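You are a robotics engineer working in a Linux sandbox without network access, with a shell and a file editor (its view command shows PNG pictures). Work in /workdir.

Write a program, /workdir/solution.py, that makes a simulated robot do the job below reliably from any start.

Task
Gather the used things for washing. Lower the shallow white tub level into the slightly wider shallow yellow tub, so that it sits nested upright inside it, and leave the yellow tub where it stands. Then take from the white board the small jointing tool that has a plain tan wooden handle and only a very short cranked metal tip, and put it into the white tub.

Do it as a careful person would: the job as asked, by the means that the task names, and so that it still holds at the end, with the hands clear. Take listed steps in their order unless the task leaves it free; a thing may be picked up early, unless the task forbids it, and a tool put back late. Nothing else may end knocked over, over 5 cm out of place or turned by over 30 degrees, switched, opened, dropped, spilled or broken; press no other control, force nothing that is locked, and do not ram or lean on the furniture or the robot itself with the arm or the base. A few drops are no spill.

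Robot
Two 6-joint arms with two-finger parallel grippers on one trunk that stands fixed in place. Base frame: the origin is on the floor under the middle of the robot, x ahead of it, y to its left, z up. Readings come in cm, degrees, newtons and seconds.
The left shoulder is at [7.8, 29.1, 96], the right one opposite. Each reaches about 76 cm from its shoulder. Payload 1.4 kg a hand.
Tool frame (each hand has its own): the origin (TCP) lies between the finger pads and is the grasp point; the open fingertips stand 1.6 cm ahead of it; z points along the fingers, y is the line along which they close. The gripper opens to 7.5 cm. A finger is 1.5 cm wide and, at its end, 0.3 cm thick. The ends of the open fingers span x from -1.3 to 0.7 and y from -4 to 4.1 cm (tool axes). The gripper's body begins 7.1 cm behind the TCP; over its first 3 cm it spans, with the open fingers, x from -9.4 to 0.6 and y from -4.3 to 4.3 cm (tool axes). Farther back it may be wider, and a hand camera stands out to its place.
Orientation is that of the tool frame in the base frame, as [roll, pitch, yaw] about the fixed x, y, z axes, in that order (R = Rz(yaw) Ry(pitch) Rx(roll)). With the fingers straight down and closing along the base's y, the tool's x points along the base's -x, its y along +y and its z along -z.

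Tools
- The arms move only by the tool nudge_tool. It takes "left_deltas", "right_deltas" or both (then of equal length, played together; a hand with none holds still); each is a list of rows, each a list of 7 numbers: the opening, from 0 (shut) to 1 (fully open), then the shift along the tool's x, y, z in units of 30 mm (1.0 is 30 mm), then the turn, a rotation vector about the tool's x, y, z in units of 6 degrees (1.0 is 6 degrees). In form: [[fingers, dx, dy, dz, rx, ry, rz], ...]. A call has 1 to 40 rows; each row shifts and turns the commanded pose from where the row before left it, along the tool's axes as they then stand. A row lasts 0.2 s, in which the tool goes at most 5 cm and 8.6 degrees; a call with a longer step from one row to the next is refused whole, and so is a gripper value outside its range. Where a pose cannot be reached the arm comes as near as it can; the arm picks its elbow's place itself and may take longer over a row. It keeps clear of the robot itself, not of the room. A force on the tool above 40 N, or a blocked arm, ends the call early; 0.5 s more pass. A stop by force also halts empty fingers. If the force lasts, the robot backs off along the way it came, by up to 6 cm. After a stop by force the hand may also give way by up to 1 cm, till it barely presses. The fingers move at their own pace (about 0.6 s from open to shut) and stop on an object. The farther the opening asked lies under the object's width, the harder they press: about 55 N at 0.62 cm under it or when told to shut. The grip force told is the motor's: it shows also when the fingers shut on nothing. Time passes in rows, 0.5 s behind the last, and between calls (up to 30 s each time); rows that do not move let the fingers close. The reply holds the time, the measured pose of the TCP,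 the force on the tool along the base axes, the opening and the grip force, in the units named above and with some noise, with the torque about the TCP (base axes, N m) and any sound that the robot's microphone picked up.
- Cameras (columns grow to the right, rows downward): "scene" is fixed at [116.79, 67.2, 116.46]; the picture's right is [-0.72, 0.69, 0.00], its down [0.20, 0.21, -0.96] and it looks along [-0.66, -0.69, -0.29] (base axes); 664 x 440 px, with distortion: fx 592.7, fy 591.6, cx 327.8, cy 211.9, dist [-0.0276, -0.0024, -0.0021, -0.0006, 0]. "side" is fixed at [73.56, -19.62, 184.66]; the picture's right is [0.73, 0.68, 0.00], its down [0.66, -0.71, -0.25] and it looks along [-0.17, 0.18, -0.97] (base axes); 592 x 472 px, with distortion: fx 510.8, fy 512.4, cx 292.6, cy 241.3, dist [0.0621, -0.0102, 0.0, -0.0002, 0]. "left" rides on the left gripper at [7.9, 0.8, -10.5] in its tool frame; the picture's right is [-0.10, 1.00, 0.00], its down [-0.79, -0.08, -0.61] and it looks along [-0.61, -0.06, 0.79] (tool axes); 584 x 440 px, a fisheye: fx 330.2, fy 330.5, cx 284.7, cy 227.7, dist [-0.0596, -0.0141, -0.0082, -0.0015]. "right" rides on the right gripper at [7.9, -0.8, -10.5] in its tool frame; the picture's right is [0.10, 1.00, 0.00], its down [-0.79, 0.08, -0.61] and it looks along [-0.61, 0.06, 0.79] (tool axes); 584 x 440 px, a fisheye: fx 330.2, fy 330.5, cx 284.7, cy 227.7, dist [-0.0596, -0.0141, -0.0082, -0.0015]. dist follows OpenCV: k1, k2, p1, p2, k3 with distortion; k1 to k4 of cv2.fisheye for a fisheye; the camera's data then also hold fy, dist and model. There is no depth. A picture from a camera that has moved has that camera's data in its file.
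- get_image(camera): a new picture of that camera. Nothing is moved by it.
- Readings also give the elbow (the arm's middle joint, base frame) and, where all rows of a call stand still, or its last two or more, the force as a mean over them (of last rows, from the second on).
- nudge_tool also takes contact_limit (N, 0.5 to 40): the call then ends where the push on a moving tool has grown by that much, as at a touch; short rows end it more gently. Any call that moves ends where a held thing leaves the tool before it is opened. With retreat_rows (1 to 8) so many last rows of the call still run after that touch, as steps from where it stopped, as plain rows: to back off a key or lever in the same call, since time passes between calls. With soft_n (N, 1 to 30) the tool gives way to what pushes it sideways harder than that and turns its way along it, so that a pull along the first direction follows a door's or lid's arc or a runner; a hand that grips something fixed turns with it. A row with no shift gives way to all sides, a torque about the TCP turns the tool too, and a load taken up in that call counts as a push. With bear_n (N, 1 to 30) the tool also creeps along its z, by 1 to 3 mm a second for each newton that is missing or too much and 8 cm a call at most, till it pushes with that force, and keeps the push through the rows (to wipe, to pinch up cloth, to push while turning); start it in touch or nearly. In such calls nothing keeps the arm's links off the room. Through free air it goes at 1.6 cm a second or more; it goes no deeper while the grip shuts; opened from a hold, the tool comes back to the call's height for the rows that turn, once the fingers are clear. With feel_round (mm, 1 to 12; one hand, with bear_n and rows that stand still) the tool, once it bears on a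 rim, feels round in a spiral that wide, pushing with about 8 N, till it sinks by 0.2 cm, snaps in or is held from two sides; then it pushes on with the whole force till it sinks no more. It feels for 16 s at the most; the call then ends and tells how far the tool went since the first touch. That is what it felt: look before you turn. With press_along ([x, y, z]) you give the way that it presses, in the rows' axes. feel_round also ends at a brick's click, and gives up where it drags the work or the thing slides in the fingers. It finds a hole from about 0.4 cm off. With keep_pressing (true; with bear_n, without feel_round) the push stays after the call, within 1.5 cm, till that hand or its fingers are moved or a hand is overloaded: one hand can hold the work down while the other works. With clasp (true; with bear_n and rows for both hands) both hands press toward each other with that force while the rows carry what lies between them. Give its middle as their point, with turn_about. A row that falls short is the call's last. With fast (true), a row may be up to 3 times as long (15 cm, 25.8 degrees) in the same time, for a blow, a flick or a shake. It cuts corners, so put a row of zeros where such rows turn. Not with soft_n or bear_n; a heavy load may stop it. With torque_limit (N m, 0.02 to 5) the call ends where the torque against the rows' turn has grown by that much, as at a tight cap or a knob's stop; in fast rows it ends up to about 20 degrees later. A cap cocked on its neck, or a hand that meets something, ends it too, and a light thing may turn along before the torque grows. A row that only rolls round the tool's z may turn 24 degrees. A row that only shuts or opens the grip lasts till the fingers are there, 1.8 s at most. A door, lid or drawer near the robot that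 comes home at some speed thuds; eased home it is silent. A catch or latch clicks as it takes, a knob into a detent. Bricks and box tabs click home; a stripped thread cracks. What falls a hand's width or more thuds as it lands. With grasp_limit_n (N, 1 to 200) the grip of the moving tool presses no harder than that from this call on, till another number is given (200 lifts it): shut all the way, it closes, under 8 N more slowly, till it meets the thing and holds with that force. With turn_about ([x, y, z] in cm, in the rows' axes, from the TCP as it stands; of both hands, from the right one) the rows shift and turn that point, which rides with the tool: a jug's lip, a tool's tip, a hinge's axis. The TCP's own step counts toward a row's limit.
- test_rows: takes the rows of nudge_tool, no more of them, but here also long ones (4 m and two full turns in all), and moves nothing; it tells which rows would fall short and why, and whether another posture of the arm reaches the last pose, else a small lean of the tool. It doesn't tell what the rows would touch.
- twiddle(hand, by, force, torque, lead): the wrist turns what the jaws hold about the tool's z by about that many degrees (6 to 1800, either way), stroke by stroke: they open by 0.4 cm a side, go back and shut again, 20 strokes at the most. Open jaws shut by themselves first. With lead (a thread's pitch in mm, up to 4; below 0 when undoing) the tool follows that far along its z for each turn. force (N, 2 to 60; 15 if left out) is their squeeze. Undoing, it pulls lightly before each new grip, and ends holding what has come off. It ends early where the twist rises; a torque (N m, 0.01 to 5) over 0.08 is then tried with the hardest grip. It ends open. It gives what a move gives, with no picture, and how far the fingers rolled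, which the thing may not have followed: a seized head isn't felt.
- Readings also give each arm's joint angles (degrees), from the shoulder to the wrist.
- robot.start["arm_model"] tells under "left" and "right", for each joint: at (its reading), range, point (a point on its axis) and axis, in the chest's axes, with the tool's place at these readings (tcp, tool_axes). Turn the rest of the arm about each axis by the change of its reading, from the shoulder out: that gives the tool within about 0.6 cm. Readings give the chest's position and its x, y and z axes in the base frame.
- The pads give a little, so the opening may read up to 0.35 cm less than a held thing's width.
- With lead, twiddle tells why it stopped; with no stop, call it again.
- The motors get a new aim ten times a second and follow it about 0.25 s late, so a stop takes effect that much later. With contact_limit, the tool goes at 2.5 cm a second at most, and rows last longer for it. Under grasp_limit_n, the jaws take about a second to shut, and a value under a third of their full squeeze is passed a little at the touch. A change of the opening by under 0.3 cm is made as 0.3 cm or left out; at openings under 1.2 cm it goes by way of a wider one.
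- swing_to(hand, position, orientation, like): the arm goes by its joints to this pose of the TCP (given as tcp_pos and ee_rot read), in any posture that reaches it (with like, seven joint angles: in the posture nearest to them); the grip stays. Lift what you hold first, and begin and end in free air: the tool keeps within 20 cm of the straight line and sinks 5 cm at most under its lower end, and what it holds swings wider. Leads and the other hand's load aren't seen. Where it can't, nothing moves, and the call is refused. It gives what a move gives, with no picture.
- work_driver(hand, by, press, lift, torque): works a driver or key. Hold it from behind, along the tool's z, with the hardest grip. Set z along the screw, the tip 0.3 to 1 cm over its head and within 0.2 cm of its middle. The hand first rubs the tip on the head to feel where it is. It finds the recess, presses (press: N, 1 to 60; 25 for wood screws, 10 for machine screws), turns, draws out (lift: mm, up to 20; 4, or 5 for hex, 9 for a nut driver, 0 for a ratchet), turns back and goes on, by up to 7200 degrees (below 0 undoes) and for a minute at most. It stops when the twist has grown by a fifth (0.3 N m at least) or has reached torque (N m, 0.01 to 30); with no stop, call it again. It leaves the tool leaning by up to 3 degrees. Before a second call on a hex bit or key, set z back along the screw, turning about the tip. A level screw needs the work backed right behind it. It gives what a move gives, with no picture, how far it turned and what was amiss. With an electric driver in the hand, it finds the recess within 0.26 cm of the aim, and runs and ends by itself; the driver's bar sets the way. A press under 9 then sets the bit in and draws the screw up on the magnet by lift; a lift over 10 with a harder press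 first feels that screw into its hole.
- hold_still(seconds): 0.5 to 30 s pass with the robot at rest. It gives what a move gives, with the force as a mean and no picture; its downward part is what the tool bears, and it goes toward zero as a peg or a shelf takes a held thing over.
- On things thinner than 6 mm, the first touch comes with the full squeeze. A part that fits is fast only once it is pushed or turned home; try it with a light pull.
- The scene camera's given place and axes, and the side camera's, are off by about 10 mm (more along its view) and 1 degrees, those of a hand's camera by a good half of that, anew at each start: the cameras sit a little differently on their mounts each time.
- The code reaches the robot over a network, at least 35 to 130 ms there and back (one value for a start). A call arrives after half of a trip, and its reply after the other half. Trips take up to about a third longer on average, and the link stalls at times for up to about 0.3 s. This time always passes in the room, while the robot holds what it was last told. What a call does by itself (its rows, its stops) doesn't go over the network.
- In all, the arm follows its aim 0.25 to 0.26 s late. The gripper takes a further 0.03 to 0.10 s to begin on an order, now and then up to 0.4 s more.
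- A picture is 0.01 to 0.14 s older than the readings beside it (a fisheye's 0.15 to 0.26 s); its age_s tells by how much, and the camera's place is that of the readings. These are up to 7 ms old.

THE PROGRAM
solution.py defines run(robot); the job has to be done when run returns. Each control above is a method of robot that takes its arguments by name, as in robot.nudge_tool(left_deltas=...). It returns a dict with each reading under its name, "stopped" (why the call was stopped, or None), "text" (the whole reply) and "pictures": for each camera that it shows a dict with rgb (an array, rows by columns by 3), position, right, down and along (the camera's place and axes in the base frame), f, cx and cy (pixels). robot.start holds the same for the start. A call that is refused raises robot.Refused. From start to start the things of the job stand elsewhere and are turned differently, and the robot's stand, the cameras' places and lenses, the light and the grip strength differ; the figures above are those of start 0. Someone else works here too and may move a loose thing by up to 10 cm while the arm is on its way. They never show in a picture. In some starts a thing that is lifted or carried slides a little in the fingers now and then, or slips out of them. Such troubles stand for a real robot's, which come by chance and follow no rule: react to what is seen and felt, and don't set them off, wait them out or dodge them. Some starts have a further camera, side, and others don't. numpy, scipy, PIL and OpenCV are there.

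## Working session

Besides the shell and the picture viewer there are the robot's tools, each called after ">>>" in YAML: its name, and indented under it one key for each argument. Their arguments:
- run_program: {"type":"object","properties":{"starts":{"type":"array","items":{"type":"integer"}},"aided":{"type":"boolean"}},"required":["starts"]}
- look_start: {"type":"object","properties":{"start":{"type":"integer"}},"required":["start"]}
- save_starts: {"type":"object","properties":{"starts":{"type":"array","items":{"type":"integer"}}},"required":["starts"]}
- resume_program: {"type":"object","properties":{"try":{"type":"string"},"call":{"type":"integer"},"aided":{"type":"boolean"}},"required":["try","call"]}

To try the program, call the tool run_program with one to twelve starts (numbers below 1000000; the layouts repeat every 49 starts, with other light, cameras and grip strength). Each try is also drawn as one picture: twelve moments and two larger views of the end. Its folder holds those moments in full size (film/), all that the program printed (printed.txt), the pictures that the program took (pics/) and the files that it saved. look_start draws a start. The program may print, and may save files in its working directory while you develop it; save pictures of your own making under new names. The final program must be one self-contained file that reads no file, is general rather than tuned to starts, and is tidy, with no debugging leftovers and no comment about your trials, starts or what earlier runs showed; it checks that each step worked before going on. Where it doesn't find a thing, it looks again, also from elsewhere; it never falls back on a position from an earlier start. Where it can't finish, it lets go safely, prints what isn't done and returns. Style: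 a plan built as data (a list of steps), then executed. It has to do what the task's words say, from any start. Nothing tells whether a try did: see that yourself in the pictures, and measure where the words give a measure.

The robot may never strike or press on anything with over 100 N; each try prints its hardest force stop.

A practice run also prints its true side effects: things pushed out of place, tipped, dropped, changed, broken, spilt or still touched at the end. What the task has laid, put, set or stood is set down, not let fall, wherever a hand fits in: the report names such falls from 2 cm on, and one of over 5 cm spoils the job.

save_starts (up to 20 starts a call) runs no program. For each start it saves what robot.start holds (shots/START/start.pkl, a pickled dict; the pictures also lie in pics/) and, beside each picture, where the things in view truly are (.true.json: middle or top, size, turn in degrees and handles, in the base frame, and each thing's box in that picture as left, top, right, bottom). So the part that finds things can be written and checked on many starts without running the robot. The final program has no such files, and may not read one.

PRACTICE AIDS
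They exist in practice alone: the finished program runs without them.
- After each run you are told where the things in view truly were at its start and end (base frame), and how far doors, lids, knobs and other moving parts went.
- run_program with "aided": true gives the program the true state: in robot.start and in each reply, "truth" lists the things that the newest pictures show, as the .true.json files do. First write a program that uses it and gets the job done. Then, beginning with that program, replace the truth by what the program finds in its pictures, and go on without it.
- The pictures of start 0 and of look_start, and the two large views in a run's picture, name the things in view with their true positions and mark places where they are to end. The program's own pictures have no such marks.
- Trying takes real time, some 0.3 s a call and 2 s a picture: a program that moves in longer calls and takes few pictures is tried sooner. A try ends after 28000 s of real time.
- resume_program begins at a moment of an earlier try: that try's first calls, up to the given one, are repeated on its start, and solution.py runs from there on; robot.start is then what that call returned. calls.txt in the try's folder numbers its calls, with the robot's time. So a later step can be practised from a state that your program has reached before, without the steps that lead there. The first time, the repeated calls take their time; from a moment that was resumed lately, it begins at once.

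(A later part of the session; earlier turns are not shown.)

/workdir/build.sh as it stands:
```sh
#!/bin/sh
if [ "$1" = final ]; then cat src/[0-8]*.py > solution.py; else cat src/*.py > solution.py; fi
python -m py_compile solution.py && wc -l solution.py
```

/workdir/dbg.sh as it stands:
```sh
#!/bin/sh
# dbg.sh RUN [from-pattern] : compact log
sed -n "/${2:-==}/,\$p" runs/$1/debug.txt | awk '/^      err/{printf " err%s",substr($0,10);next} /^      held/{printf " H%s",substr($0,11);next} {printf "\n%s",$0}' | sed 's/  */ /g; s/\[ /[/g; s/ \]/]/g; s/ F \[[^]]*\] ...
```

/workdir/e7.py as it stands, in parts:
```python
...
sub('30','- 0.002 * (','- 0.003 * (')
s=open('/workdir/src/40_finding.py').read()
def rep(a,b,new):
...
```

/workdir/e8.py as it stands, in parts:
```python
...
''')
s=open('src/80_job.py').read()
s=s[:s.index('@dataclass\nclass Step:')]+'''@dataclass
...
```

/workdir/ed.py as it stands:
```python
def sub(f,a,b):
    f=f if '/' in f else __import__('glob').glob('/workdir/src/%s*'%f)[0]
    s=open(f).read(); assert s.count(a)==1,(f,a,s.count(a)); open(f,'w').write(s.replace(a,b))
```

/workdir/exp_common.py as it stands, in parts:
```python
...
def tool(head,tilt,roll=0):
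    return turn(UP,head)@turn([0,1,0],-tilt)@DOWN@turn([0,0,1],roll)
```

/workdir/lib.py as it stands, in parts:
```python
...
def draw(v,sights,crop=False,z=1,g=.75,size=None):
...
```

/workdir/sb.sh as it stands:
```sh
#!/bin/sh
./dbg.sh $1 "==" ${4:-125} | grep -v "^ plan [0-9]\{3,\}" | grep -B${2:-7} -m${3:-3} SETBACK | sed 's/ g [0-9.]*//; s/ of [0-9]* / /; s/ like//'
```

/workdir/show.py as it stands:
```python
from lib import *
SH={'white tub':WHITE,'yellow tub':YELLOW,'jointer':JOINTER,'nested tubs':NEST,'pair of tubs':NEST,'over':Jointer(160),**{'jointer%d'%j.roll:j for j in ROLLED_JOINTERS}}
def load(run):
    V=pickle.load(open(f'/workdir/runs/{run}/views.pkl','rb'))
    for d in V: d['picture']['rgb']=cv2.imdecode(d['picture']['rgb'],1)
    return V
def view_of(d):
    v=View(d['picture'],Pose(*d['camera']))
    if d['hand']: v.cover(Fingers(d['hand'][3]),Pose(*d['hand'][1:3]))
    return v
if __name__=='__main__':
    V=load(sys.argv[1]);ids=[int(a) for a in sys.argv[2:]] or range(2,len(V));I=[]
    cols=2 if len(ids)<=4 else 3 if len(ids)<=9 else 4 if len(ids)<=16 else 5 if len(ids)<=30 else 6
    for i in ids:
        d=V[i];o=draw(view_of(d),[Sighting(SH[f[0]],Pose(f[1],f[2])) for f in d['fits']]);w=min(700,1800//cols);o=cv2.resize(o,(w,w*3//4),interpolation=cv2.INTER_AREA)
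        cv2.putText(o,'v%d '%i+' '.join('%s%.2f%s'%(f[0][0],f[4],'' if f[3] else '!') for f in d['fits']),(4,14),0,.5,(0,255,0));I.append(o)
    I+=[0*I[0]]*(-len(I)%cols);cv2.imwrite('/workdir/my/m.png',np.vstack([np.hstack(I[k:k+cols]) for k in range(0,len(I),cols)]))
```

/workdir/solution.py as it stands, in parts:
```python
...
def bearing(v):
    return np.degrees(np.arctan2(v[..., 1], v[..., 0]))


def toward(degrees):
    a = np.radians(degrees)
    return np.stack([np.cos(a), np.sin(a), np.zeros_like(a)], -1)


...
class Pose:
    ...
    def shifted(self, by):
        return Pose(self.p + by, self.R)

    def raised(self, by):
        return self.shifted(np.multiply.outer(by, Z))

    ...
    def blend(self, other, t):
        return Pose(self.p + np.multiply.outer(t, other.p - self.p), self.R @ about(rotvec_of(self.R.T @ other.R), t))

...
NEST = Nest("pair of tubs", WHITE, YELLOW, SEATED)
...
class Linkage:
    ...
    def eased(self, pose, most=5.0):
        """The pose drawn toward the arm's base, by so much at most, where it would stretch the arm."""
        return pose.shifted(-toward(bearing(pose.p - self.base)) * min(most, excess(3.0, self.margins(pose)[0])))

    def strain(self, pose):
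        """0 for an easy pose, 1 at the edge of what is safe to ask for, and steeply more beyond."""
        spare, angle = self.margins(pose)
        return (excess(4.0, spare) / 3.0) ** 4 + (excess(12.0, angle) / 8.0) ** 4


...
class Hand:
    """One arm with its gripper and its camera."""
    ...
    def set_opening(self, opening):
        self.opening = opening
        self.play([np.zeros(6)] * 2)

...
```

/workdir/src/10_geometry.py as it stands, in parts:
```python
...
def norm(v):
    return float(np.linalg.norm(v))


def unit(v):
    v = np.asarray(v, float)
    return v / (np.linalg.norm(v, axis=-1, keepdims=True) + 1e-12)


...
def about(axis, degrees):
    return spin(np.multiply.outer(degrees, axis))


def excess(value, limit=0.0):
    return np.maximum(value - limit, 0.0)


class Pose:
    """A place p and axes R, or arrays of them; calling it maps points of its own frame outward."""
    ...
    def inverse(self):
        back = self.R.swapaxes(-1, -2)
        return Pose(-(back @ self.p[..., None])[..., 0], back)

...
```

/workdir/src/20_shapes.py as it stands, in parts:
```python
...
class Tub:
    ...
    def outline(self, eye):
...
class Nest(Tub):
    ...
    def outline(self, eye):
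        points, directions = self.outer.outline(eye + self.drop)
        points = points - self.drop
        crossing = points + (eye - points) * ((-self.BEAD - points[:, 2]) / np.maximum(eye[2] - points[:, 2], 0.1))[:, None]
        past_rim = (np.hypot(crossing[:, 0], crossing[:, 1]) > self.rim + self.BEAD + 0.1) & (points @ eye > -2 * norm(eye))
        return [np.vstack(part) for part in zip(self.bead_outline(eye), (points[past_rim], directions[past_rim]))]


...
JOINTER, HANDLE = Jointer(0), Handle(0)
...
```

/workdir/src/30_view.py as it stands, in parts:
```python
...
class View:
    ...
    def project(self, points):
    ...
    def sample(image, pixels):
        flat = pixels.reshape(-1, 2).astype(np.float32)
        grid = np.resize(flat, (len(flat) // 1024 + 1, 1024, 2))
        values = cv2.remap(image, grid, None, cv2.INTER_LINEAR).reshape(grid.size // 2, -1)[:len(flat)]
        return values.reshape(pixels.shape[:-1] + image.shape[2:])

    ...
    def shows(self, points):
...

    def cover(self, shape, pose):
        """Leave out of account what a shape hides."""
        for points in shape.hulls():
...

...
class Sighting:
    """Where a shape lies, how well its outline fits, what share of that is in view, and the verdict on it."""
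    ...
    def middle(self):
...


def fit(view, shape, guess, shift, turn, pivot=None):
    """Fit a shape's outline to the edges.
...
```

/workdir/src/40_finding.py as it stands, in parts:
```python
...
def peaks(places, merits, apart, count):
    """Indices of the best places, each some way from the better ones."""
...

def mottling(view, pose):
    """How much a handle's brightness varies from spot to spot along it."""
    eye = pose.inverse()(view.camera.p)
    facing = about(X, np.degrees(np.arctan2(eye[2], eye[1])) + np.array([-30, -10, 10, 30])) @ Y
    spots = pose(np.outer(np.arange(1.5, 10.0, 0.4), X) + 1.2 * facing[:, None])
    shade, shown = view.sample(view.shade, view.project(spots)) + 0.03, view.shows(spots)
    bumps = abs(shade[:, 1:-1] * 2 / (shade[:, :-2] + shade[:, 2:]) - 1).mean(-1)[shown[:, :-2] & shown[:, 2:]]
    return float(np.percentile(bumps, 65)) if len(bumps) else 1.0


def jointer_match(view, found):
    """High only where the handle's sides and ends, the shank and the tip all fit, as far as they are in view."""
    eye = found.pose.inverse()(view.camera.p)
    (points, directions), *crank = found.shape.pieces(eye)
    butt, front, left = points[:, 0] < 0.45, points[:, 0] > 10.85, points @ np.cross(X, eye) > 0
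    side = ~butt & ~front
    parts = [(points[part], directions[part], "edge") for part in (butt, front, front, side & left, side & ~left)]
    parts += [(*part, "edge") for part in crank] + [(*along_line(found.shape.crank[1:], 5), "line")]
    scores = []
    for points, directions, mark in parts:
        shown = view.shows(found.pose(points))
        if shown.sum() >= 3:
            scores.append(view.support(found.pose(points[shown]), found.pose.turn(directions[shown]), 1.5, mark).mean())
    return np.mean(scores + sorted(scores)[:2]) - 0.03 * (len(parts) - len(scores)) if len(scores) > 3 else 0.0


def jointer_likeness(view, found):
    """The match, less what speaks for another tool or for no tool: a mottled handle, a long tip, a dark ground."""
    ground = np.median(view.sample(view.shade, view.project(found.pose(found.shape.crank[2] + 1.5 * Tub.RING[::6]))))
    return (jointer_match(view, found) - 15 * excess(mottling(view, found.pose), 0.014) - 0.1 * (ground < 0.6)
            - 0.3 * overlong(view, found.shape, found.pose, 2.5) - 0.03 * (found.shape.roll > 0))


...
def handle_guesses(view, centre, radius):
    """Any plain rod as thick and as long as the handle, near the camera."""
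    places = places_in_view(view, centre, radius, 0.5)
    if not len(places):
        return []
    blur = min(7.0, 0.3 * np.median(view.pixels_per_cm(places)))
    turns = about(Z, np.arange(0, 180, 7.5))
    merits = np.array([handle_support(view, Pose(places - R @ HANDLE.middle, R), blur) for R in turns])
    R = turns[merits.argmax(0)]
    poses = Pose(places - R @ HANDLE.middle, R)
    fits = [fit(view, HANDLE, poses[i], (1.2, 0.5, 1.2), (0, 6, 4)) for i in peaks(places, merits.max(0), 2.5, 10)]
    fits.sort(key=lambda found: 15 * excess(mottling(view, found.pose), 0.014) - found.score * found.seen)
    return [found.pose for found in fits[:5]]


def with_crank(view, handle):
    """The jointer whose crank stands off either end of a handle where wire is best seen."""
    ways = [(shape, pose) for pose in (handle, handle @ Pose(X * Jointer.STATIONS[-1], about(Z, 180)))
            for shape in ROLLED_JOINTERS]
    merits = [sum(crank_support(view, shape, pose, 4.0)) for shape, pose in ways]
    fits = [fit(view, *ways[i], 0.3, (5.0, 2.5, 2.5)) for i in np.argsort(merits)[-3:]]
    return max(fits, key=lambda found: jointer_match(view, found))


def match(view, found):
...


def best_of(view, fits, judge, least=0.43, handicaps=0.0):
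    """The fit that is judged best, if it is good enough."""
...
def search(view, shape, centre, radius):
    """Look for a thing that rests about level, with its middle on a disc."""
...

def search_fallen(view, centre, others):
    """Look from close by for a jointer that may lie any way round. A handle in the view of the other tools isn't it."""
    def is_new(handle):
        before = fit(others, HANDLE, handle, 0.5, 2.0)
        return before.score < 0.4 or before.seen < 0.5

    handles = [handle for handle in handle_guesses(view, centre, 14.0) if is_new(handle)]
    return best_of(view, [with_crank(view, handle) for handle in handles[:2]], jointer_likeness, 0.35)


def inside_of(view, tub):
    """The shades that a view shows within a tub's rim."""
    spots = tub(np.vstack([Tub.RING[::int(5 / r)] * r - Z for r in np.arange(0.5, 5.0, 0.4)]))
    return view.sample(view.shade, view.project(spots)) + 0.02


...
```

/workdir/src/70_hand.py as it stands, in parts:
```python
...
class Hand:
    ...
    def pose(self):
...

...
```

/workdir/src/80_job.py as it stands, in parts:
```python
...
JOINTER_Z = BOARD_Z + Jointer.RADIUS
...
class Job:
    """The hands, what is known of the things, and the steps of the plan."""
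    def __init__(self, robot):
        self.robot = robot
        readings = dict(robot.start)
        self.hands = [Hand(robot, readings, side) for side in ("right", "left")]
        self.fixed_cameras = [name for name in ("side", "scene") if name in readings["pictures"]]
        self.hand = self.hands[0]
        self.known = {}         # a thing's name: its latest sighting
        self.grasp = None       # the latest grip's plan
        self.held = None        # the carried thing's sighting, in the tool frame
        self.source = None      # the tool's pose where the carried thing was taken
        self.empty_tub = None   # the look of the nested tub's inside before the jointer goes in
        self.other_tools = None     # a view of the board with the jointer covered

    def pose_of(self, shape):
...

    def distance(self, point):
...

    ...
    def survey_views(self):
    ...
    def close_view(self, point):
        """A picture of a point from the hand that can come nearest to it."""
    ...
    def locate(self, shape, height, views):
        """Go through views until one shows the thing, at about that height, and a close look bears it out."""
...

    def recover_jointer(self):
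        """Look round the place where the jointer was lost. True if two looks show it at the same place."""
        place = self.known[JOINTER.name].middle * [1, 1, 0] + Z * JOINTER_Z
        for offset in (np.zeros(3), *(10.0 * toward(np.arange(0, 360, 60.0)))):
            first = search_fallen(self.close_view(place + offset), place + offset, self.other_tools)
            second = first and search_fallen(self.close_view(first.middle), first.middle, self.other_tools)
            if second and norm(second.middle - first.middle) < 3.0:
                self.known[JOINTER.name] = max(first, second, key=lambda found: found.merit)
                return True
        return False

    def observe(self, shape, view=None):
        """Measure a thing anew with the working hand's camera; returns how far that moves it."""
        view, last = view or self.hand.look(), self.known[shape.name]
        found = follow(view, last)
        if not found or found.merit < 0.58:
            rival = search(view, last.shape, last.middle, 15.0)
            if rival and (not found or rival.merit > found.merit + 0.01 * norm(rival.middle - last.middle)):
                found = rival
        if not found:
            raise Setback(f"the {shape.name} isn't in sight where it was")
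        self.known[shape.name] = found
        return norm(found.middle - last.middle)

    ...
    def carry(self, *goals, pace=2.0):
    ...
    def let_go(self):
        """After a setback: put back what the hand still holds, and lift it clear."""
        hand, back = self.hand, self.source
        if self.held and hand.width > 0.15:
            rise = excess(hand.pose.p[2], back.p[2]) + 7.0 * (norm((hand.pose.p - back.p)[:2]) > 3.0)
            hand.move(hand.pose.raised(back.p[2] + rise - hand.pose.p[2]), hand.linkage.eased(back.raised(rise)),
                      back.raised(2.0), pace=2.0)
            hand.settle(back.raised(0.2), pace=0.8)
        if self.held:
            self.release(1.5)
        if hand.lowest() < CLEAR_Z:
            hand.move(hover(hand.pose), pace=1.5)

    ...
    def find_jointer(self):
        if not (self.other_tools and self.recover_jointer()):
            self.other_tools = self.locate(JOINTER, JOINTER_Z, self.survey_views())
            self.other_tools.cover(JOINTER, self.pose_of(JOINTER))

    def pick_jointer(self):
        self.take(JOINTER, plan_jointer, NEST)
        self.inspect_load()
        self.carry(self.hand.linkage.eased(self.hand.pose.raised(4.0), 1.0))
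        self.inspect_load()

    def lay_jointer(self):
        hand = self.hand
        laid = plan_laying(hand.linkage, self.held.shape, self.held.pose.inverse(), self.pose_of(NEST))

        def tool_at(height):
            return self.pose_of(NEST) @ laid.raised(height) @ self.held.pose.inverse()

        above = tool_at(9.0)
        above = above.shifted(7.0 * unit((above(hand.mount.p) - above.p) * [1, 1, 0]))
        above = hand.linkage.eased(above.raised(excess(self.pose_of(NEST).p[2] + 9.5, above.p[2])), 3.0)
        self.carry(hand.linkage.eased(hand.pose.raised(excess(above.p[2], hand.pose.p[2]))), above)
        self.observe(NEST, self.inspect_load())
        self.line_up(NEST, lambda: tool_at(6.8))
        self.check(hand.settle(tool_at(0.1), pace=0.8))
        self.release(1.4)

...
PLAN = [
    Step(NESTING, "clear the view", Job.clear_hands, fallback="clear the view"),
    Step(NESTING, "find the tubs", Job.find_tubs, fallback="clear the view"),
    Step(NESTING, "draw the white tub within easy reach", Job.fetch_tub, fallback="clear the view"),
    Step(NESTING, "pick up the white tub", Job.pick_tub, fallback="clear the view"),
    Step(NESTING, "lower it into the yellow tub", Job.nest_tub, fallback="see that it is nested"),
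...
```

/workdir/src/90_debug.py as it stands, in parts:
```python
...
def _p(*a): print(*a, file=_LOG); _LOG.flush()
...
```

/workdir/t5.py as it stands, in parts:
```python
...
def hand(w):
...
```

View /workdir/my/m.png

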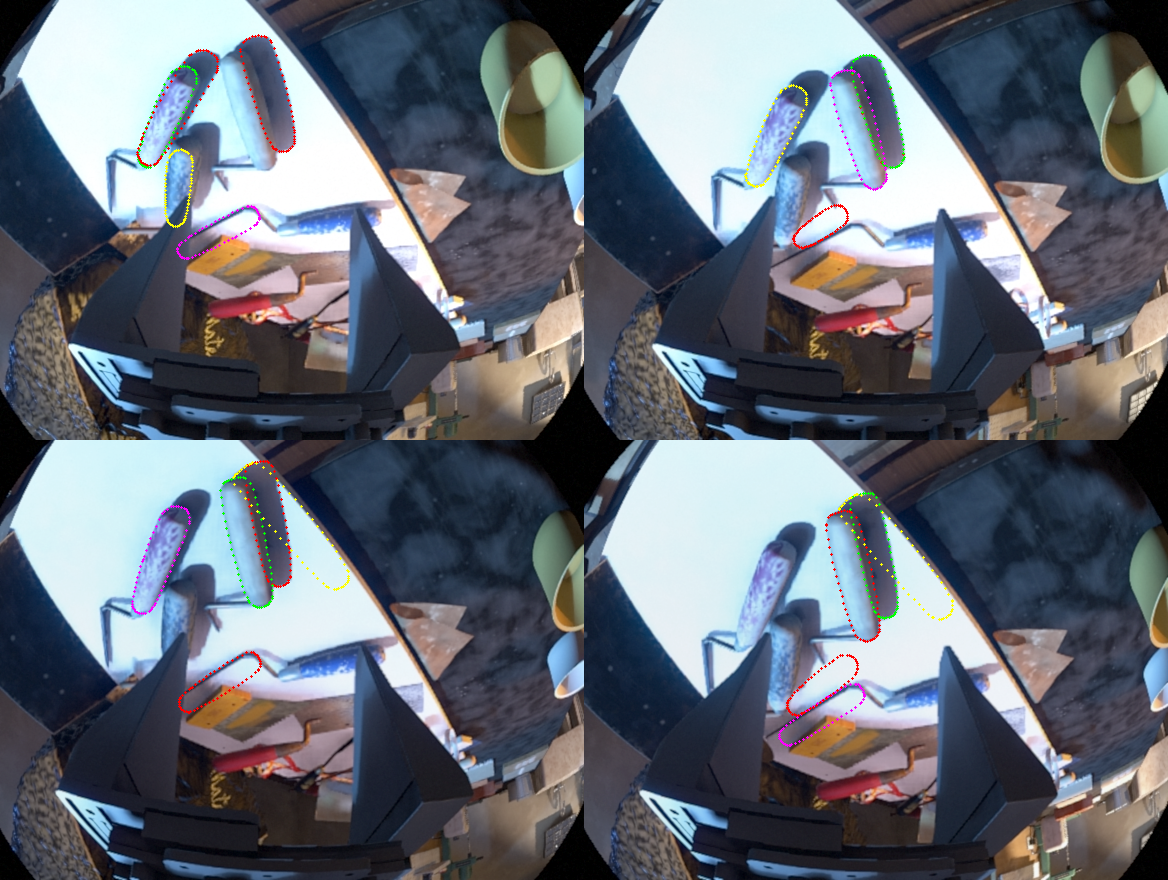

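```bash
cd /workdir && cat > e9.py <<'E'
from ed import sub
s=open('src/40_finding.py').read()
a=s.index('def mottling(');b=s.index('def jointer_match(')
s=s[:a]+'''def handle_shades(view, pose):
    """The shades in four rows along a handle's near side, and which of them are in view."""
    eye = pose.inverse()(view.camera.p)
    facing = about(X, np.degrees(np.arctan2(eye[2], eye[1])) + np.array([-30, -10, 10, 30])) @ Y
    spots = pose(np.outer(np.arange(1.5, 10.0, 0.4), X) + 1.2 * facing[:, None])
    return view.sample(view.shade, view.project(spots)) + 0.03, view.shows(spots)


def mottling(view, pose):
    """How much a handle's brightness varies from spot to spot along it, beyond what plain wood does."""
    shade, shown = handle_shades(view, pose)
    bumps = abs(shade[:, 1:-1] * 2 / (shade[:, :-2] + shade[:, 2:]) - 1).mean(-1)[shown[:, :-2] & shown[:, 2:]]
    return float(excess(np.percentile(bumps, 65), 0.014)) if len(bumps) else 1.0


def dimness(view, pose):
    """Tells a handle from its own shadow, which has the same outline."""
    return float(excess(0.8, np.percentile(handle_shades(view, pose)[0].mean(-1), 80)))


'''+s[b:]
s=s.replace('15 * excess(mottling(view, found.pose), 0.014) - 0.1','15 * mottling(view, found.pose) - 0.1')
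a=s.index('    fits = [fit(view, HANDLE, poses[i]');b=s.index('def with_crank(')
s=s[:a]+'''    fits = [fit(view, HANDLE, poses[i], (1.2, 0.4, 1.0), (0, 6, 4)) for i in peaks(places, merits.max(0), 1.7, 14)]
    merits = [found.score - excess(0.6, found.seen) - 15 * mottling(view, found.pose) - 0.6 * dimness(view, found.pose)
              for found in fits]
    return [fits[i].pose for i in peaks(np.array([found.middle for found in fits]), np.array(merits), 1.0, 6)]


'''+s[b:]
a=s.index('def search_fallen(');b=s.index('def inside_of(')
s=s[:a]+'''def search_fallen(view, centre, is_other_tool):
    """Look from close by for a jointer that may lie any way round, on the board, the bench or another tool."""
    def likeness(view, found):
        return jointer_likeness(view, found) - 0.6 * dimness(view, found.pose) - 0.05 * excess(abs(found.middle[2] - 79.0), 2.2)

    handles = [handle for handle in handle_guesses(view, centre, 14.0) if not is_other_tool(handle)]
    fits = [with_crank(view, handle) for handle in handles[:2]]
    upright = search(view, JOINTER, centre, 14.0)
    if upright and not is_other_tool(upright.pose):
        fits.append(upright)
    return best_of(view, fits, likeness, 0.3)


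'''+s[b:]
open('src/40_finding.py','w').write(s)
sub('80','''    def recover_jointer(self):
''','''    def is_other_tool(self, handle):
        """Whether a handle already lay there, away from the jointer, when that was first found."""
        view, jointer = self.first_sight
        if norm(handle(HANDLE.middle) - jointer.middle) < 4.5:
            return False
        before = fit(view, HANDLE, handle, 0.6, 2.5)
        return before.score > 0.42 and before.seen > 0.4

    def recover_jointer(self):
''')
sub('80','place + offset, self.other_tools)','place + offset, self.is_other_tool)')
sub('80','first.middle, self.other_tools)','first.middle, self.is_other_tool)')
sub('80','''        if not (self.other_tools and self.recover_jointer()):
            self.other_tools = self.locate(JOINTER, JOINTER_Z, self.survey_views())
            self.other_tools.cover(JOINTER, self.pose_of(JOINTER))
''','''        if not (self.first_sight and self.recover_jointer()):
            self.first_sight = self.locate(JOINTER, JOINTER_Z, self.survey_views()), self.known[JOINTER.name]
''')
sub('80','''        self.other_tools = None     # a view of the board with the jointer covered
''','''        self.first_sight = None  # the view and the sighting with which the jointer was found on the board
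''')
E
python e9.py && cat > fb.py <<'E'
# fallen benchmark: fb.py RUNGLOB part nparts
from show import *
import re,types
np.set_printoptions(precision=1,suppress=True,linewidth=170)
cases=[]
for d in sorted(sum((glob.glob('runs/'+g) for g in sys.argv[1].split(',')),[])):
    L=open(d+'/debug.txt').read().split('\n');phase=None;F={};P={};first=None
    for l in L:
        m=re.match(r'== (find|pick) (\d)',l)
        if m: phase=(m[1],int(m[2]))
        m=re.match(r'  v(\d+) ',l)
        if m and phase: (F if phase[0]=='find' else P).setdefault(phase[1],[]).append(int(m[1]))
        if l.startswith('      held') and phase[0]=='pick': P.setdefault(('h',phase[1]),P[phase[1]][-1])
    V=load(d[5:]);i0=F[0][-1];f=V[i0]['fits'][-1]
    job=types.SimpleNamespace(first_sight=(view_of(V[i0]),Sighting(JOINTER,Pose(f[1],f[2]))))
    for k in sorted(F)[1:]:
        tr=None
        if ('h',k) in P: f=V[P['h',k]]['fits'][0];tr=Pose(f[1],f[2])
        ids=list(range(F[k][0],F[k][-1]+1))[:7]
        for i in ids: cases.append((d[9:],k,i,V[i],job,tr))
        if tr is None: break
part,n=int(sys.argv[2]),int(sys.argv[3]);I=[]
for name,k,i,d,job,tr in cases[part::n]:
    v=view_of(d);T=Pose(*d['hand'][1:3]);ray=T.R@unit([-.39,0,.92]);c=v.camera.p+ray*(79.1-v.camera.p[2])/ray[2]
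    t=time.time();g=search_fallen(v,c,lambda h:Job.is_other_tool(job,h));t=time.time()-t
    e=None if g is None or tr is None else g.middle-tr(JOINTER.middle)
    verdict='none' if g is None and tr is None else 'MISS' if g is None else 'FALSE' if tr is None or norm(e[:2])>2.2 else 'FLIP' if g.pose.R[:,0]@tr.R[:,0]<0 else 'ok'
    print(name,k,i,verdict,*(() if g is None else ('%.2f'%g.merit,g.shape.roll,e,'dim %.2f'%dimness(v,g.pose))),'off %.0f'%norm((c-tr(JOINTER.middle))[:2]) if tr else '','%.1fs'%t)
    if verdict.isupper():
        o=cv2.resize(draw(v,[g]),(400,300),interpolation=cv2.INTER_AREA);cv2.putText(o,'%s v%d %s'%(name,i,verdict),(4,290),0,.5,(0,255,0));cv2.imwrite('my/fb_%s_%02d.png'%(name,i),o)
E
cat > fb.sh <<'E'
export OMP_NUM_THREADS=1; rm -f my/fb_*.png
python fb.py "$1" 0 2 > my/fb0.txt & python fb.py "$1" 1 2 > my/fb1.txt; wait; sort -k1,1 -k3,3n my/fb0.txt my/fb1.txt
python - <<'P'
import glob,cv2,numpy as np
I=[cv2.imread(f) for f in sorted(glob.glob('my/fb_*.png'))][:16]
if I: I+=[0*I[0]]*(-len(I)%4);cv2.imwrite('my/m.png',np.vstack([np.hstack(I[k:k+4]) for k in range(0,len(I),4)]))
P
E
sh fb.sh '022_*'
```

```text
start1 1 10 ok 0.62 0 [-0.8 -0.7  0.2] dim 0.00 off 1 6.4s
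start1 1 11 MISS off 9 6.7s
start1 1 12 ok 0.54 0 [-1.8 -0.5  0.2] dim 0.00 off 10 6.4s
start1 1 13 ok 0.58 0 [-1.7 -1.2  0.3] dim 0.00 off 10 7.1s
start1 1 14 ok 0.62 0 [-0.1 -2.  -0.8] dim 0.00 off 11 6.8s
start1 1 15 ok 0.67 0 [-0.2 -1.3  0.4] dim 0.00 off 10 6.5s
start1 1 16 ok 0.64 0 [-0.2 -0.8 -0.3] dim 0.00 off 2 6.5s
start1 2 28 none  6.8s
start1 2 29 FALSE 0.35 160 None dim 0.00  6.8s
start1 2 30 none  6.0s
start1 2 31 none  7.0s
start1 2 32 none  7.0s
start1 2 33 none  5.6s
start1 2 34 none  4.9s
start10 1 13 ok 0.57 0 [-1.3 -0.6  0.5] dim 0.00 off 2 5.0s
start10 1 14 MISS off 10 5.6s
start10 1 15 FALSE 0.43 0 [12.4  8.9  2. ] dim 0.00 off 11 5.6s
start10 1 16 ok 0.61 0 [-1.1 -0.7  0.3] dim 0.00 off 2 5.9s
start10 1 17 ok 0.51 0 [-0.7 -1.   0.5] dim 0.00 off 11 5.4s
start10 1 18 ok 0.54 0 [-0.7 -0.9 -1. ] dim 0.00 off 10 6.3s
start10 1 19 ok 0.56 0 [-1.8 -0.5  0.3] dim 0.00 off 9 5.7s
start10 2 29 none  6.7s
start10 2 30 none  6.1s
start10 2 31 FALSE 0.31 150 None dim 0.00  6.3s
start10 2 32 none  5.5s
start10 2 33 none  6.1s
start10 2 34 none  6.2s
start10 2 35 FALSE 0.38 120 None dim 0.04  5.8s
start17 1 9 ok 0.54 0 [-0.3  0.6 -0.1] dim 0.00 off 1 5.6s
start17 1 10 ok 0.52 10 [-0.3  0.6 -0.1] dim 0.00 off 1 5.3s
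start17 2 17 ok 0.33 10 [ 0.1  0.3 -0.4] dim 0.00 off 3 5.6s
start17 2 18 MISS off 14 5.1s
start17 2 19 ok 0.62 10 [ 0.2  0.2 -0.2] dim 0.00 off 9 5.3s
start17 2 20 ok 0.44 0 [-1.9  0.9  2.3] dim 0.00 off 1 5.9s
start17 3 27 none  5.3s
start17 3 28 none  5.6s
start17 3 29 none  5.1s
start17 3 30 none  5.0s
start17 3 31 none  5.4s
start17 3 32 none  4.9s
start17 3 33 none  4.6s
start26 1 13 ok 0.72 0 [1.1 0.6 0.9] dim 0.00 off 5 5.3s
start26 1 14 ok 0.72 0 [1.  0.9 0.8] dim 0.00 off 2 5.2s
start26 2 23 ok 0.55 0 [0.1 0.7 0.2] dim 0.00 off 6 5.3s
start26 2 24 ok 0.53 0 [0.5 0.3 0.5] dim 0.00 off 1 5.2s
start26 3 33 ok 0.73 190 [1.2 0.4 0.5] dim 0.00 off 4 5.2s
start26 3 34 ok 0.72 190 [1.1 0.9 0.3] dim 0.00 off 2 5.9s
start26 4 42 ok 0.46 20 [1.  0.8 0.5] dim 0.00 off 2 5.6s
start26 4 43 ok 0.46 20 [0.8 1.  0.3] dim 0.00 off 1 4.9s
```

View /workdir/my/m.png

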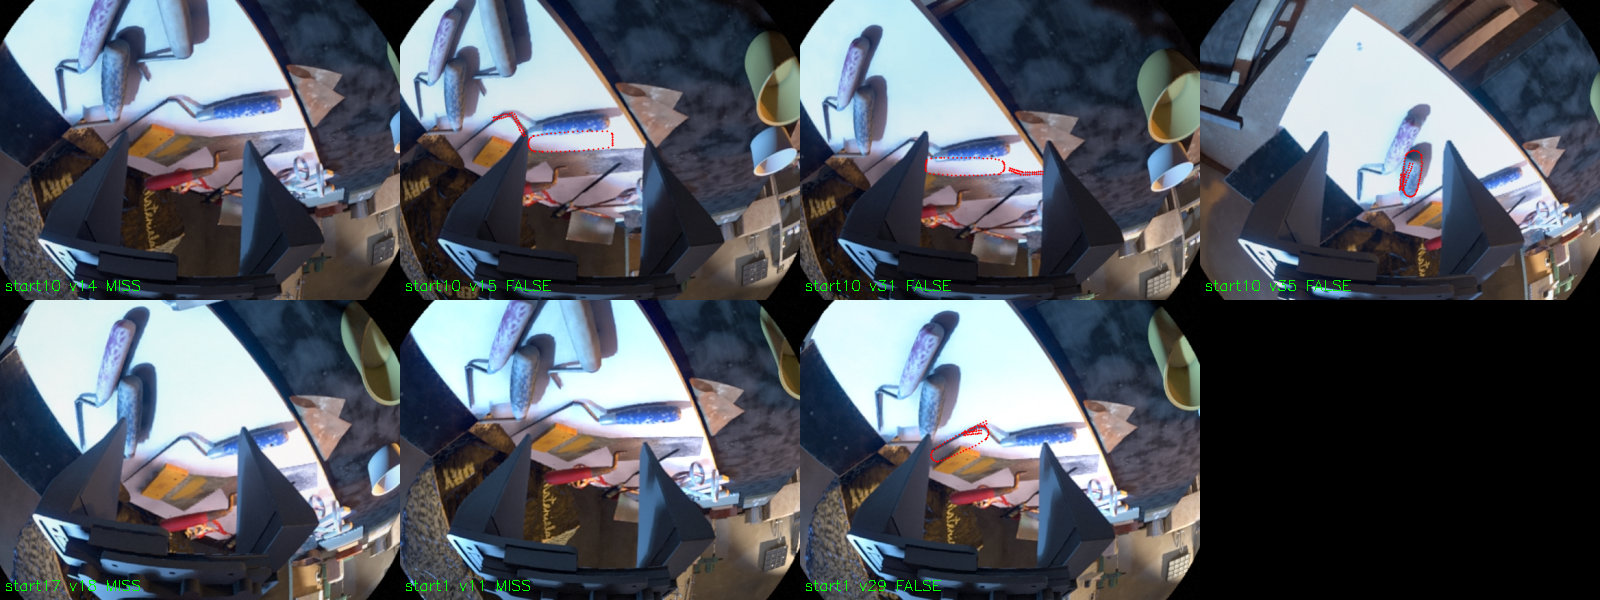

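```bash
cd /workdir && cat > e10.py <<'E'
from ed import sub
s=open('src/80_job.py').read()
a=s.index('    def recover_jointer(');b=s.index('    def observe(')
s=s[:a]+'''    def recover_jointer(self):
        """Look round the place where the jointer was lost. True once two looks agree on where it lies."""
        lost = self.known[JOINTER.name].middle * [1, 1, 0] + Z * JOINTER_Z
        places, sightings = [lost, *(lost + 11.0 * toward(np.arange(180, -180, -60.0)))], []
        while places and len(sightings) < 8:
            place = places.pop(0)
            found = search_fallen(self.close_view(place), place, self.is_other_tool)
            if found:
                sightings.append(found)
                alike = sorted((s for s in sightings if norm(s.middle - found.middle) < 3.0), key=lambda s: -s.merit)
                if len(alike) == 1:
                    places.insert(0, found.middle * [1, 1, 0] + [-2.0, 3.0, JOINTER_Z])
                elif alike[0].merit + alike[1].merit > 0.88:
                    self.known[JOINTER.name] = alike[0]
                    return True
        return False

'''+s[b:]
open('src/80_job.py','w').write(s)
sub('50','''    def strain(self, pose):''','''    def leaned(self, pose):
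        """The pose with the wrist leaning back toward the arm's base, where it would stretch the arm."""
        angles = np.arange(0, 36, 2.0)
        poses = Pose(np.tile(pose.p, (len(angles), 1)), about(np.cross(toward(bearing(pose.p - self.base)), Z), angles) @ pose.R)
        return poses[np.argmin(self.strain(poses) + angles / 100)]

    def strain(self, pose):''')
sub('80','''        self.carry(self.hand.linkage.eased(self.hand.pose.raised(4.0), 1.0))
''','''        self.carry(self.hand.pose.raised(2.0), self.hand.linkage.leaned(self.hand.pose.raised(4.0)))
''')
sub('80','''        above = hand.linkage.eased(above.raised(excess(self.pose_of(NEST).p[2] + 9.5, above.p[2])), 3.0)
        self.carry(hand.linkage.eased(hand.pose.raised(excess(above.p[2], hand.pose.p[2]))), above)
''','''        above = above.raised(excess(self.pose_of(NEST).p[2] + 9.0, above.p[2]))
        lifted = hand.pose.raised(4.0)
        halfway = lifted.blend(above, 0.5)
        halfway = halfway.shifted(toward(bearing(halfway.p - hand.linkage.base)) * min(6.0, excess(58.0, hand.linkage.distance(halfway.p))))
        self.carry(*map(hand.linkage.leaned, (lifted, halfway, above)))
''')
sub('80','''hand.linkage.eased(back.raised(rise)),''','''hand.linkage.leaned(back.raised(rise)),''')
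s=open('src/90_debug.py').read()
open('src/90_debug.py','w').write(s)
E
python e10.py && cat > x_drop.py <<'E'

_left = [2]; _armed = [False]; _rng = [None]
_play2 = Hand.play
def play(self, steps, **k):
    if _armed[0] and len(steps) > 6:
        _armed[0] = False; n = int(_rng[0].integers(2, 7)) if _left[0] % 2 else int(_rng[0].integers(3, len(steps)))
        _play2(self, steps[:n], **k); self.set_opening(2.9); self.set_opening(4.0); self.set_opening(0.0)
        _p("== DROP", n, len(steps), self.pose.p)
        return "practice drop"
    return _play2(self, steps, **k)
Hand.play = play
_lay = PLAN[8].action
def _laying(job):
    if _rng[0] is None: _rng[0] = np.random.default_rng(int(abs(job.pose_of(NEST).p[0]) * 1000))
    if _left[0]: _left[0] -= 1; _armed[0] = True
    _lay(job)
PLAN[8].action = _laying
E
./build.sh && cat x_drop.py >> solution.py
```

```text
1458 solution.py
```

>>> run_program:
  starts: [1,13,41,44,8,32]
  aided: true

```text
start 1: the program ran to its end; ended at 277 s after 124 calls; force stops 0; side effects: none; picture: runs/023_start1/film.png
truly, at the start (base frame, cm): adhesive tub middle [53.5, 12.5, 79.4], turned 28.0 degrees; mortar tub middle [48.5, -9.0, 79.7], turned 122.0 degrees; short jointer middle [63.0, -32.3, 79.2], turned 22.0 degrees
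truly, at the end (base frame, cm): adhesive tub middle [48.7, -5.7, 80.7], turned 34.0 degrees; mortar tub middle [48.6, -5.6, 79.7], turned 136.0 degrees; short jointer middle [49.3, -3.4, 82.7], turned 26.0 degrees
truly, parts that move: safety drawer slides from 0 (shut) to 330 (open) mm: 0 at the start, 0 to 0 on the way, 0 at the end
Setback in 'lay it into the white tub': practice drop
Setback in 'see that it lies in the tub': the white tub still looks empty
Setback in 'lay it into the white tub': practice drop
Setback in 'see that it lies in the tub': the white tub still looks empty
Done: the tubs are nested and the jointer lies in the white one.
cpu 105 views 49

start 13: the program ran to its end; ended at 256 s after 124 calls; force stops 0; side effects: none; picture: runs/023_start13/film.png
truly, at the start (base frame, cm): adhesive tub middle [65.5, 21.0, 79.4], turned -58.0 degrees; mortar tub middle [43.9, -8.5, 79.7], turned -152.0 degrees; short jointer middle [55.9, -25.2, 79.2], turned 22.0 degrees
truly, at the end (base frame, cm): adhesive tub middle [41.9, -4.7, 80.7], turned -70.0 degrees; mortar tub middle [41.8, -4.7, 79.7], turned -147.0 degrees; short jointer middle [44.5, -5.2, 82.4], turned 38.0 degrees; pointing jointer middle [60.7, -35.5, 79.2], turned -14.0 degrees
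truly, parts that move: safety drawer slides from 0 (shut) to 330 (open) mm: 0 at the start, 0 to 0 on the way, 0 at the end
Setback in 'lay it into the white tub': practice drop
Setback in 'see that it lies in the tub': the white tub still looks empty
Setback in 'lay it into the white tub': practice drop
Setback in 'see that it lies in the tub': the white tub still looks empty
Done: the tubs are nested and the jointer lies in the white one.
cpu 84 views 47

start 41: the program ran to its end; ended at 243 s after 114 calls; force stops 0; side effects: none; picture: runs/023_start41/film.png
truly, at the start (base frame, cm): adhesive tub middle [71.0, 33.8, 79.4], turned -67.0 degrees; mortar tub middle [52.8, 25.2, 79.7], turned -118.0 degrees; short jointer middle [59.5, -21.7, 79.2], turned 22.0 degrees; pointing jointer middle [64.3, -32.0, 79.2], turned -14.0 degrees; finishing trowel middle [68.6, -48.6, 80.3], turned -166.0 degrees; tongue trowel middle [76.4, -29.3, 79.9], turned 14.0 degrees; flat jointer middle [76.3, -18.8, 79.3], turned -39.0 degrees; tan rag middle [67.2, 1.6, 76.5], its own corners [[75.3, 6.4, 76.9], [61.1, 3.3, 76.3], [62.8, -6.4, 76.7], [65.6, 7.6, 76.3]], 62% lying open
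truly, at the end (base frame, cm): adhesive tub middle [52.6, 25.5, 80.7], turned -51.0 degrees; mortar tub middle [52.6, 25.4, 79.7], turned -119.0 degrees; short jointer middle [54.4, 24.2, 82.9], turned 5.0 degrees
truly, parts that move: safety drawer slides from 0 (shut) to 330 (open) mm: 0 at the start, 0 to 0 on the way, 0 at the end; fixings drawer slides from 0 (shut) to 330 (open) mm: 0 at the start, 0 to 0 on the way, 0 at the end
Setback in 'lay it into the white tub': practice drop
Setback in 'see that it lies in the tub': the white tub still looks empty
Setback in 'lay it into the white tub': practice drop
Setback in 'see that it lies in the tub': the white tub still looks empty
Done: the tubs are nested and the jointer lies in the white one.
cpu 72 views 43

start 44: the program ran to its end; ended at 2094 s after 626 calls; force stops 0; side effects: short jointer on the floor; picture: runs/023_start44/film.png
truly, at the start (base frame, cm): adhesive tub middle [59.5, 11.3, 79.4], turned -115.0 degrees; mortar tub middle [37.3, -1.6, 79.7], turned -77.0 degrees; short jointer middle [55.9, -32.3, 79.2], turned 22.0 degrees; tan rag middle [63.6, -8.9, 76.5], its own corners [[71.8, -4.2, 76.9], [57.6, -7.3, 76.3], [59.3, -17.0, 76.7], [62.1, -3.0, 76.3]], 62% lying open
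truly, at the end (base frame, cm): adhesive tub middle [37.3, -1.6, 80.7], turned -149.0 degrees; mortar tub middle [37.4, -1.5, 79.7], turned -78.0 degrees; short jointer middle [43.6, -22.5, 0.5], turned 76.0 degrees; pointing jointer middle [60.7, -42.6, 79.2], turned -14.0 degrees
truly, parts that move: safety drawer slides from 0 (shut) to 330 (open) mm: 0 at the start, 0 to 0 on the way, 0 at the end; fixings drawer slides from 0 (shut) to 330 (open) mm: 0 at the start, 0 to 0 on the way, 0 at the end
Setback in 'lay it into the white tub': practice drop
Setback in 'see that it lies in the tub': the white tub still looks empty
Setback in 'lay it into the white tub': practice drop
Setback in 'see that it lies in the tub': the white tub still looks empty
Setback in 'find the jointer': can't find the jointer
Setback in 'find the jointer': can't find the jointer
Setback in 'find the jointer': can't find the jointer
Setback in 'find the jointer': can't find the jointer
Setback in 'find the jointer': can't find the jointer
Setback in 'find the jointer': can't find the jointer
Setback in 'find the jointer': can't find the jointer
Setback in 'find the jointer': can't find the jointer
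Setback in 'find the jointer': can't find the jointer
Setback in 'find the jointer': can't find the jointer
Not done: put the jointer into the white tub
cpu 1064 views 290

start 8: the program ran to its end; ended at 245 s after 119 calls; force stops 0; side effects: none; picture: runs/023_start8/film.png
truly, at the start (base frame, cm): adhesive tub middle [81.7, 30.9, 79.4], turned -158.0 degrees; mortar tub middle [60.5, 22.0, 79.7], turned -123.0 degrees; short jointer middle [59.5, -28.8, 79.2], turned 22.0 degrees; pointing jointer middle [64.3, -39.1, 79.2], turned -14.0 degrees; flat jointer middle [76.3, -25.9, 79.3], turned -39.0 degrees; tongue trowel middle [76.4, -36.3, 79.9], turned 14.0 degrees; tan rag middle [67.2, -5.4, 76.5], its own corners [[75.3, -0.7, 76.9], [61.1, -3.8, 76.3], [62.8, -13.5, 76.7], [65.6, 0.5, 76.3]], 62% lying open; finishing trowel middle [68.6, -55.6, 80.3], turned -166.0 degrees
truly, at the end (base frame, cm): adhesive tub middle [60.7, 23.1, 80.7], turned -158.0 degrees; mortar tub middle [60.8, 23.2, 79.7], turned -122.0 degrees; short jointer middle [60.7, 21.0, 82.8], turned 52.0 degrees; pointing jointer middle [64.2, -39.1, 79.2], turned -14.0 degrees
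truly, parts that move: safety drawer slides from 0 (shut) to 330 (open) mm: 0 at the start, 0 to 0 on the way, 0 at the end; fixings drawer slides from 0 (shut) to 330 (open) mm: 0 at the start, 0 to 0 on the way, 0 at the end
Setback in 'lay it into the white tub': practice drop
Setback in 'see that it lies in the tub': the white tub still looks empty
Setback in 'lay it into the white tub': practice drop
Done: the tubs are nested and the jointer lies in the white one.
cpu 67 views 40

start 32: the program ran to its end; ended at 367 s after 134 calls; force stops 0; side effects: none; picture: runs/023_start32/film.png
truly, at the start (base frame, cm): adhesive tub middle [53.3, 26.2, 79.4], turned 130.0 degrees; mortar tub middle [38.8, -6.3, 79.7], turned -114.0 degrees; short jointer middle [77.4, -33.3, 79.2], turned 67.0 degrees; tan rag middle [66.3, -11.4, 76.5], its own corners [[68.8, -2.2, 76.9], [60.9, -14.4, 76.3], [69.0, -20.2, 76.7], [61.0, -8.2, 76.3]], 62% lying open
truly, at the end (base frame, cm): adhesive tub middle [38.7, -6.4, 80.7], turned 83.0 degrees; mortar tub middle [38.6, -6.4, 79.7], turned -115.0 degrees; short jointer middle [78.8, -32.3, 79.2], turned 91.0 degrees
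truly, parts that move: safety drawer slides from 0 (shut) to 330 (open) mm: 0 at the start, 0 to 0 on the way, 0 at the end; fixings drawer slides from 0 (shut) to 330 (open) mm: 0 at the start, 0 to 0 on the way, 0 at the end
Setback in 'lay it into the white tub': practice drop
Setback in 'see that it lies in the tub': the white tub still looks empty
Setback in 'pick up the jointer': the jointer is out of reach
Setback in 'pick up the jointer': the jointer is out of reach
Setback in 'pick up the jointer': the arm can't reach that far
Setback in 'pick up the jointer': the jointer is out of reach
Setback in 'pick up the jointer': the jointer is out of reach
Setback in 'pick up the jointer': the arm can't reach that far
Setback in 'pick up the jointer': the jointer is out of reach
Setback in 'pick up the jointer': the jointer is out of reach
Setback in 'pick up the jointer': the jointer is out of reach
Setback in 'pick up the jointer': the jointer is out of reach
Setback in 'pick up the jointer': the jointer is out of reach
Setback in 'pick up the jointer': the jointer is out of reach
Not done: put the jointer into the white tub
cpu 171 views 58
```

```bash
cd /workdir && for s in 1 13; do echo "----- $s"; ./dbg.sh 023_start$s "==" 125 | grep "==\|pair of\|yellow tub OK\|heard" | sed 's/ g [0-9.]*//; s/ of [0-9]* / /; s/ like//' | grep -v "== \(clear\|draw\|find\)" | cut -c1-80; done; grep DROP runs/023_start{44,32,8,41}/debug.txt
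```

```text
----- 1
 v2 yellow tub OK 0.80 sc 0.87 seen 1.00 [48.4 -8.9 83.4] [-5 1 -0] col 0.62
 v4 yellow tub OK 0.70 sc 0.77 seen 1.00 [48 -9.8 82.7] [-1 3 0] col 0.40
== pick up the white tub
== lower it into the yellow tub
 v10 yellow tub OK 0.84 sc 0.84 seen 0.39 [48.2 -8.7 83] [-1 2 0] col 0.33
 v11 yellow tub OK 0.80 sc 0.80 seen 0.45 [48.4 -8.6 83.2] [-1 1 0] col -1.00
== see that it is nested
 v12 pair of tubs OK 0.55 sc 0.70 seen 1.00 [47.8 -9.9 83.6] [1 1 0] col 0.90
== pick up the jointer
== lay it into the white tub
 #51 t101 r n2 [58.4 -23 88.7] w 2.85 ['heard: thud']
== DROP 6 17 [58.5 -23 88.8] err [16.6 -10.9 -3.8] 23.4 m 27.8 36
== see that it lies in the tub
 v21 pair of tubs OK 0.55 sc 0.63 seen 1.00 [47.2 -9.8 84.4] [-2 2 0] col 0.93
== pick up the jointer
== lay it into the white tub
== DROP 9 14 [50.7 -14.4 90.3] err [9.1 -2.3 -3.1] 14.4 m 23.5 47
== see that it lies in the tub
 v30 pair of tubs OK 0.61 sc 0.68 seen 1.00 [47.4 -10.1 83.9] [3 4 -0] col 0.96
== pick up the jointer
== lay it into the white tub
 v45 pair of tubs OK 0.67 sc 0.67 seen 0.74 [48.5 -6.1 82.9] [6 6 -0] col 1.02
 v46 pair of tubs OK 0.53 sc 0.53 seen 0.75 [48.9 -5.5 83.2] [6 7 0] col 0.99
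 v46 pair of tubs OK 0.46 sc 0.53 seen 0.75 [48.9 -5.4 83.2] [6 7 -0] col 0.99
 v47 pair of tubs OK 0.56 sc 0.56 seen 0.68 [48.7 -5.4 83.2] [6 7 0] col 0.97
 v47 pair of tubs OK 0.47 sc 0.54 seen 0.67 [48.5 -5.4 83.3] [5 7 -0] col 0.96
== see that it lies in the tub
 v48 pair of tubs OK 0.58 sc 0.69 seen 1.00 [48.6 -6.5 83.4] [1 6 -0] col 0.92
----- 13
 v2 yellow tub OK 0.76 sc 0.83 seen 1.00 [45.2 -8.4 85.2] [-1 0 0] col 0.51
 v4 yellow tub OK 0.61 sc 0.68 seen 1.00 [44.2 -7.5 83.6] [0 -1 0] col 0.45
== pick up the white tub
== lower it into the yellow tub
 v11 yellow tub OK 0.77 sc 0.77 seen 0.36 [44.1 -9.9 83.9] [-2 -2 -0] col -1.00
 v12 yellow tub OK 0.72 sc 0.72 seen 0.34 [44.1 -9.9 84] [-2 -2 -0] col -1.00
== see that it is nested
 v13 pair of tubs OK 0.56 sc 0.63 seen 1.00 [44.6 -7.5 84.5] [-3 4 0] col 0.94
== pick up the jointer
== lay it into the white tub
 #51 t107 r n2 [53.5 -17.7 89.3] w 2.86 ['heard: thud']
== DROP 5 15 [53.5 -17.7 89.4] err [13.8 -8 -4.1] 27.7 m 20.3 56
== see that it lies in the tub
 v22 pair of tubs OK 0.53 sc 0.60 seen 1.00 [44.6 -7.5 84.1] [-1 0 -0] col 0.95
== pick up the jointer
== lay it into the white tub
== DROP 10 15 [47.5 -12.1 91.5] err [8.5 -1.6 -1.7] 10.5 m 24.6 44
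== see that it lies in the tub
 v31 pair of tubs OK 0.56 sc 0.63 seen 1.00 [44.5 -7.9 84.3] [2 1 0] col 0.97
== pick up the jointer
== lay it into the white tub
 v42 pair of tubs OK 0.61 sc 0.61 seen 0.65 [42.2 -3.5 84.9] [5 -0 -0] col 0.96
 v43 pair of tubs OK 0.64 sc 0.64 seen 0.59 [41.9 -3.4 84.7] [4 2 0] col 0.98
 v44 pair of tubs OK 0.63 sc 0.63 seen 0.60 [41.7 -3.5 84.7] [4 0 -0] col 1.01
 v45 pair of tubs OK 0.68 sc 0.68 seen 0.64 [41.9 -3.3 84.7] [4 1 0] col 1.00
== see that it lies in the tub
 v46 pair of tubs OK 0.57 sc 0.64 seen 1.00 [42.7 -3.8 84.3] [2 1 0] col 0.98
runs/023_start44/debug.txt:== DROP 6 21 [ 53.1 -23.7  88.3]
runs/023_start44/debug.txt:== DROP 17 18 [33.9 -7.7 92.5]
runs/023_start32/debug.txt:== DROP 2 28 [ 72.6 -34.5  87.3]
runs/023_start8/debug.txt:== DROP 6 28 [ 59.4 -21.1  86. ]
runs/023_start8/debug.txt:== DROP 23 24 [56.9 12.2 94.6]
runs/023_start41/debug.txt:== DROP 5 25 [ 58.6 -13.1  88. ]
runs/023_start41/debug.txt:== DROP 5 24 [ 57.9 -13.6  88. ]
```

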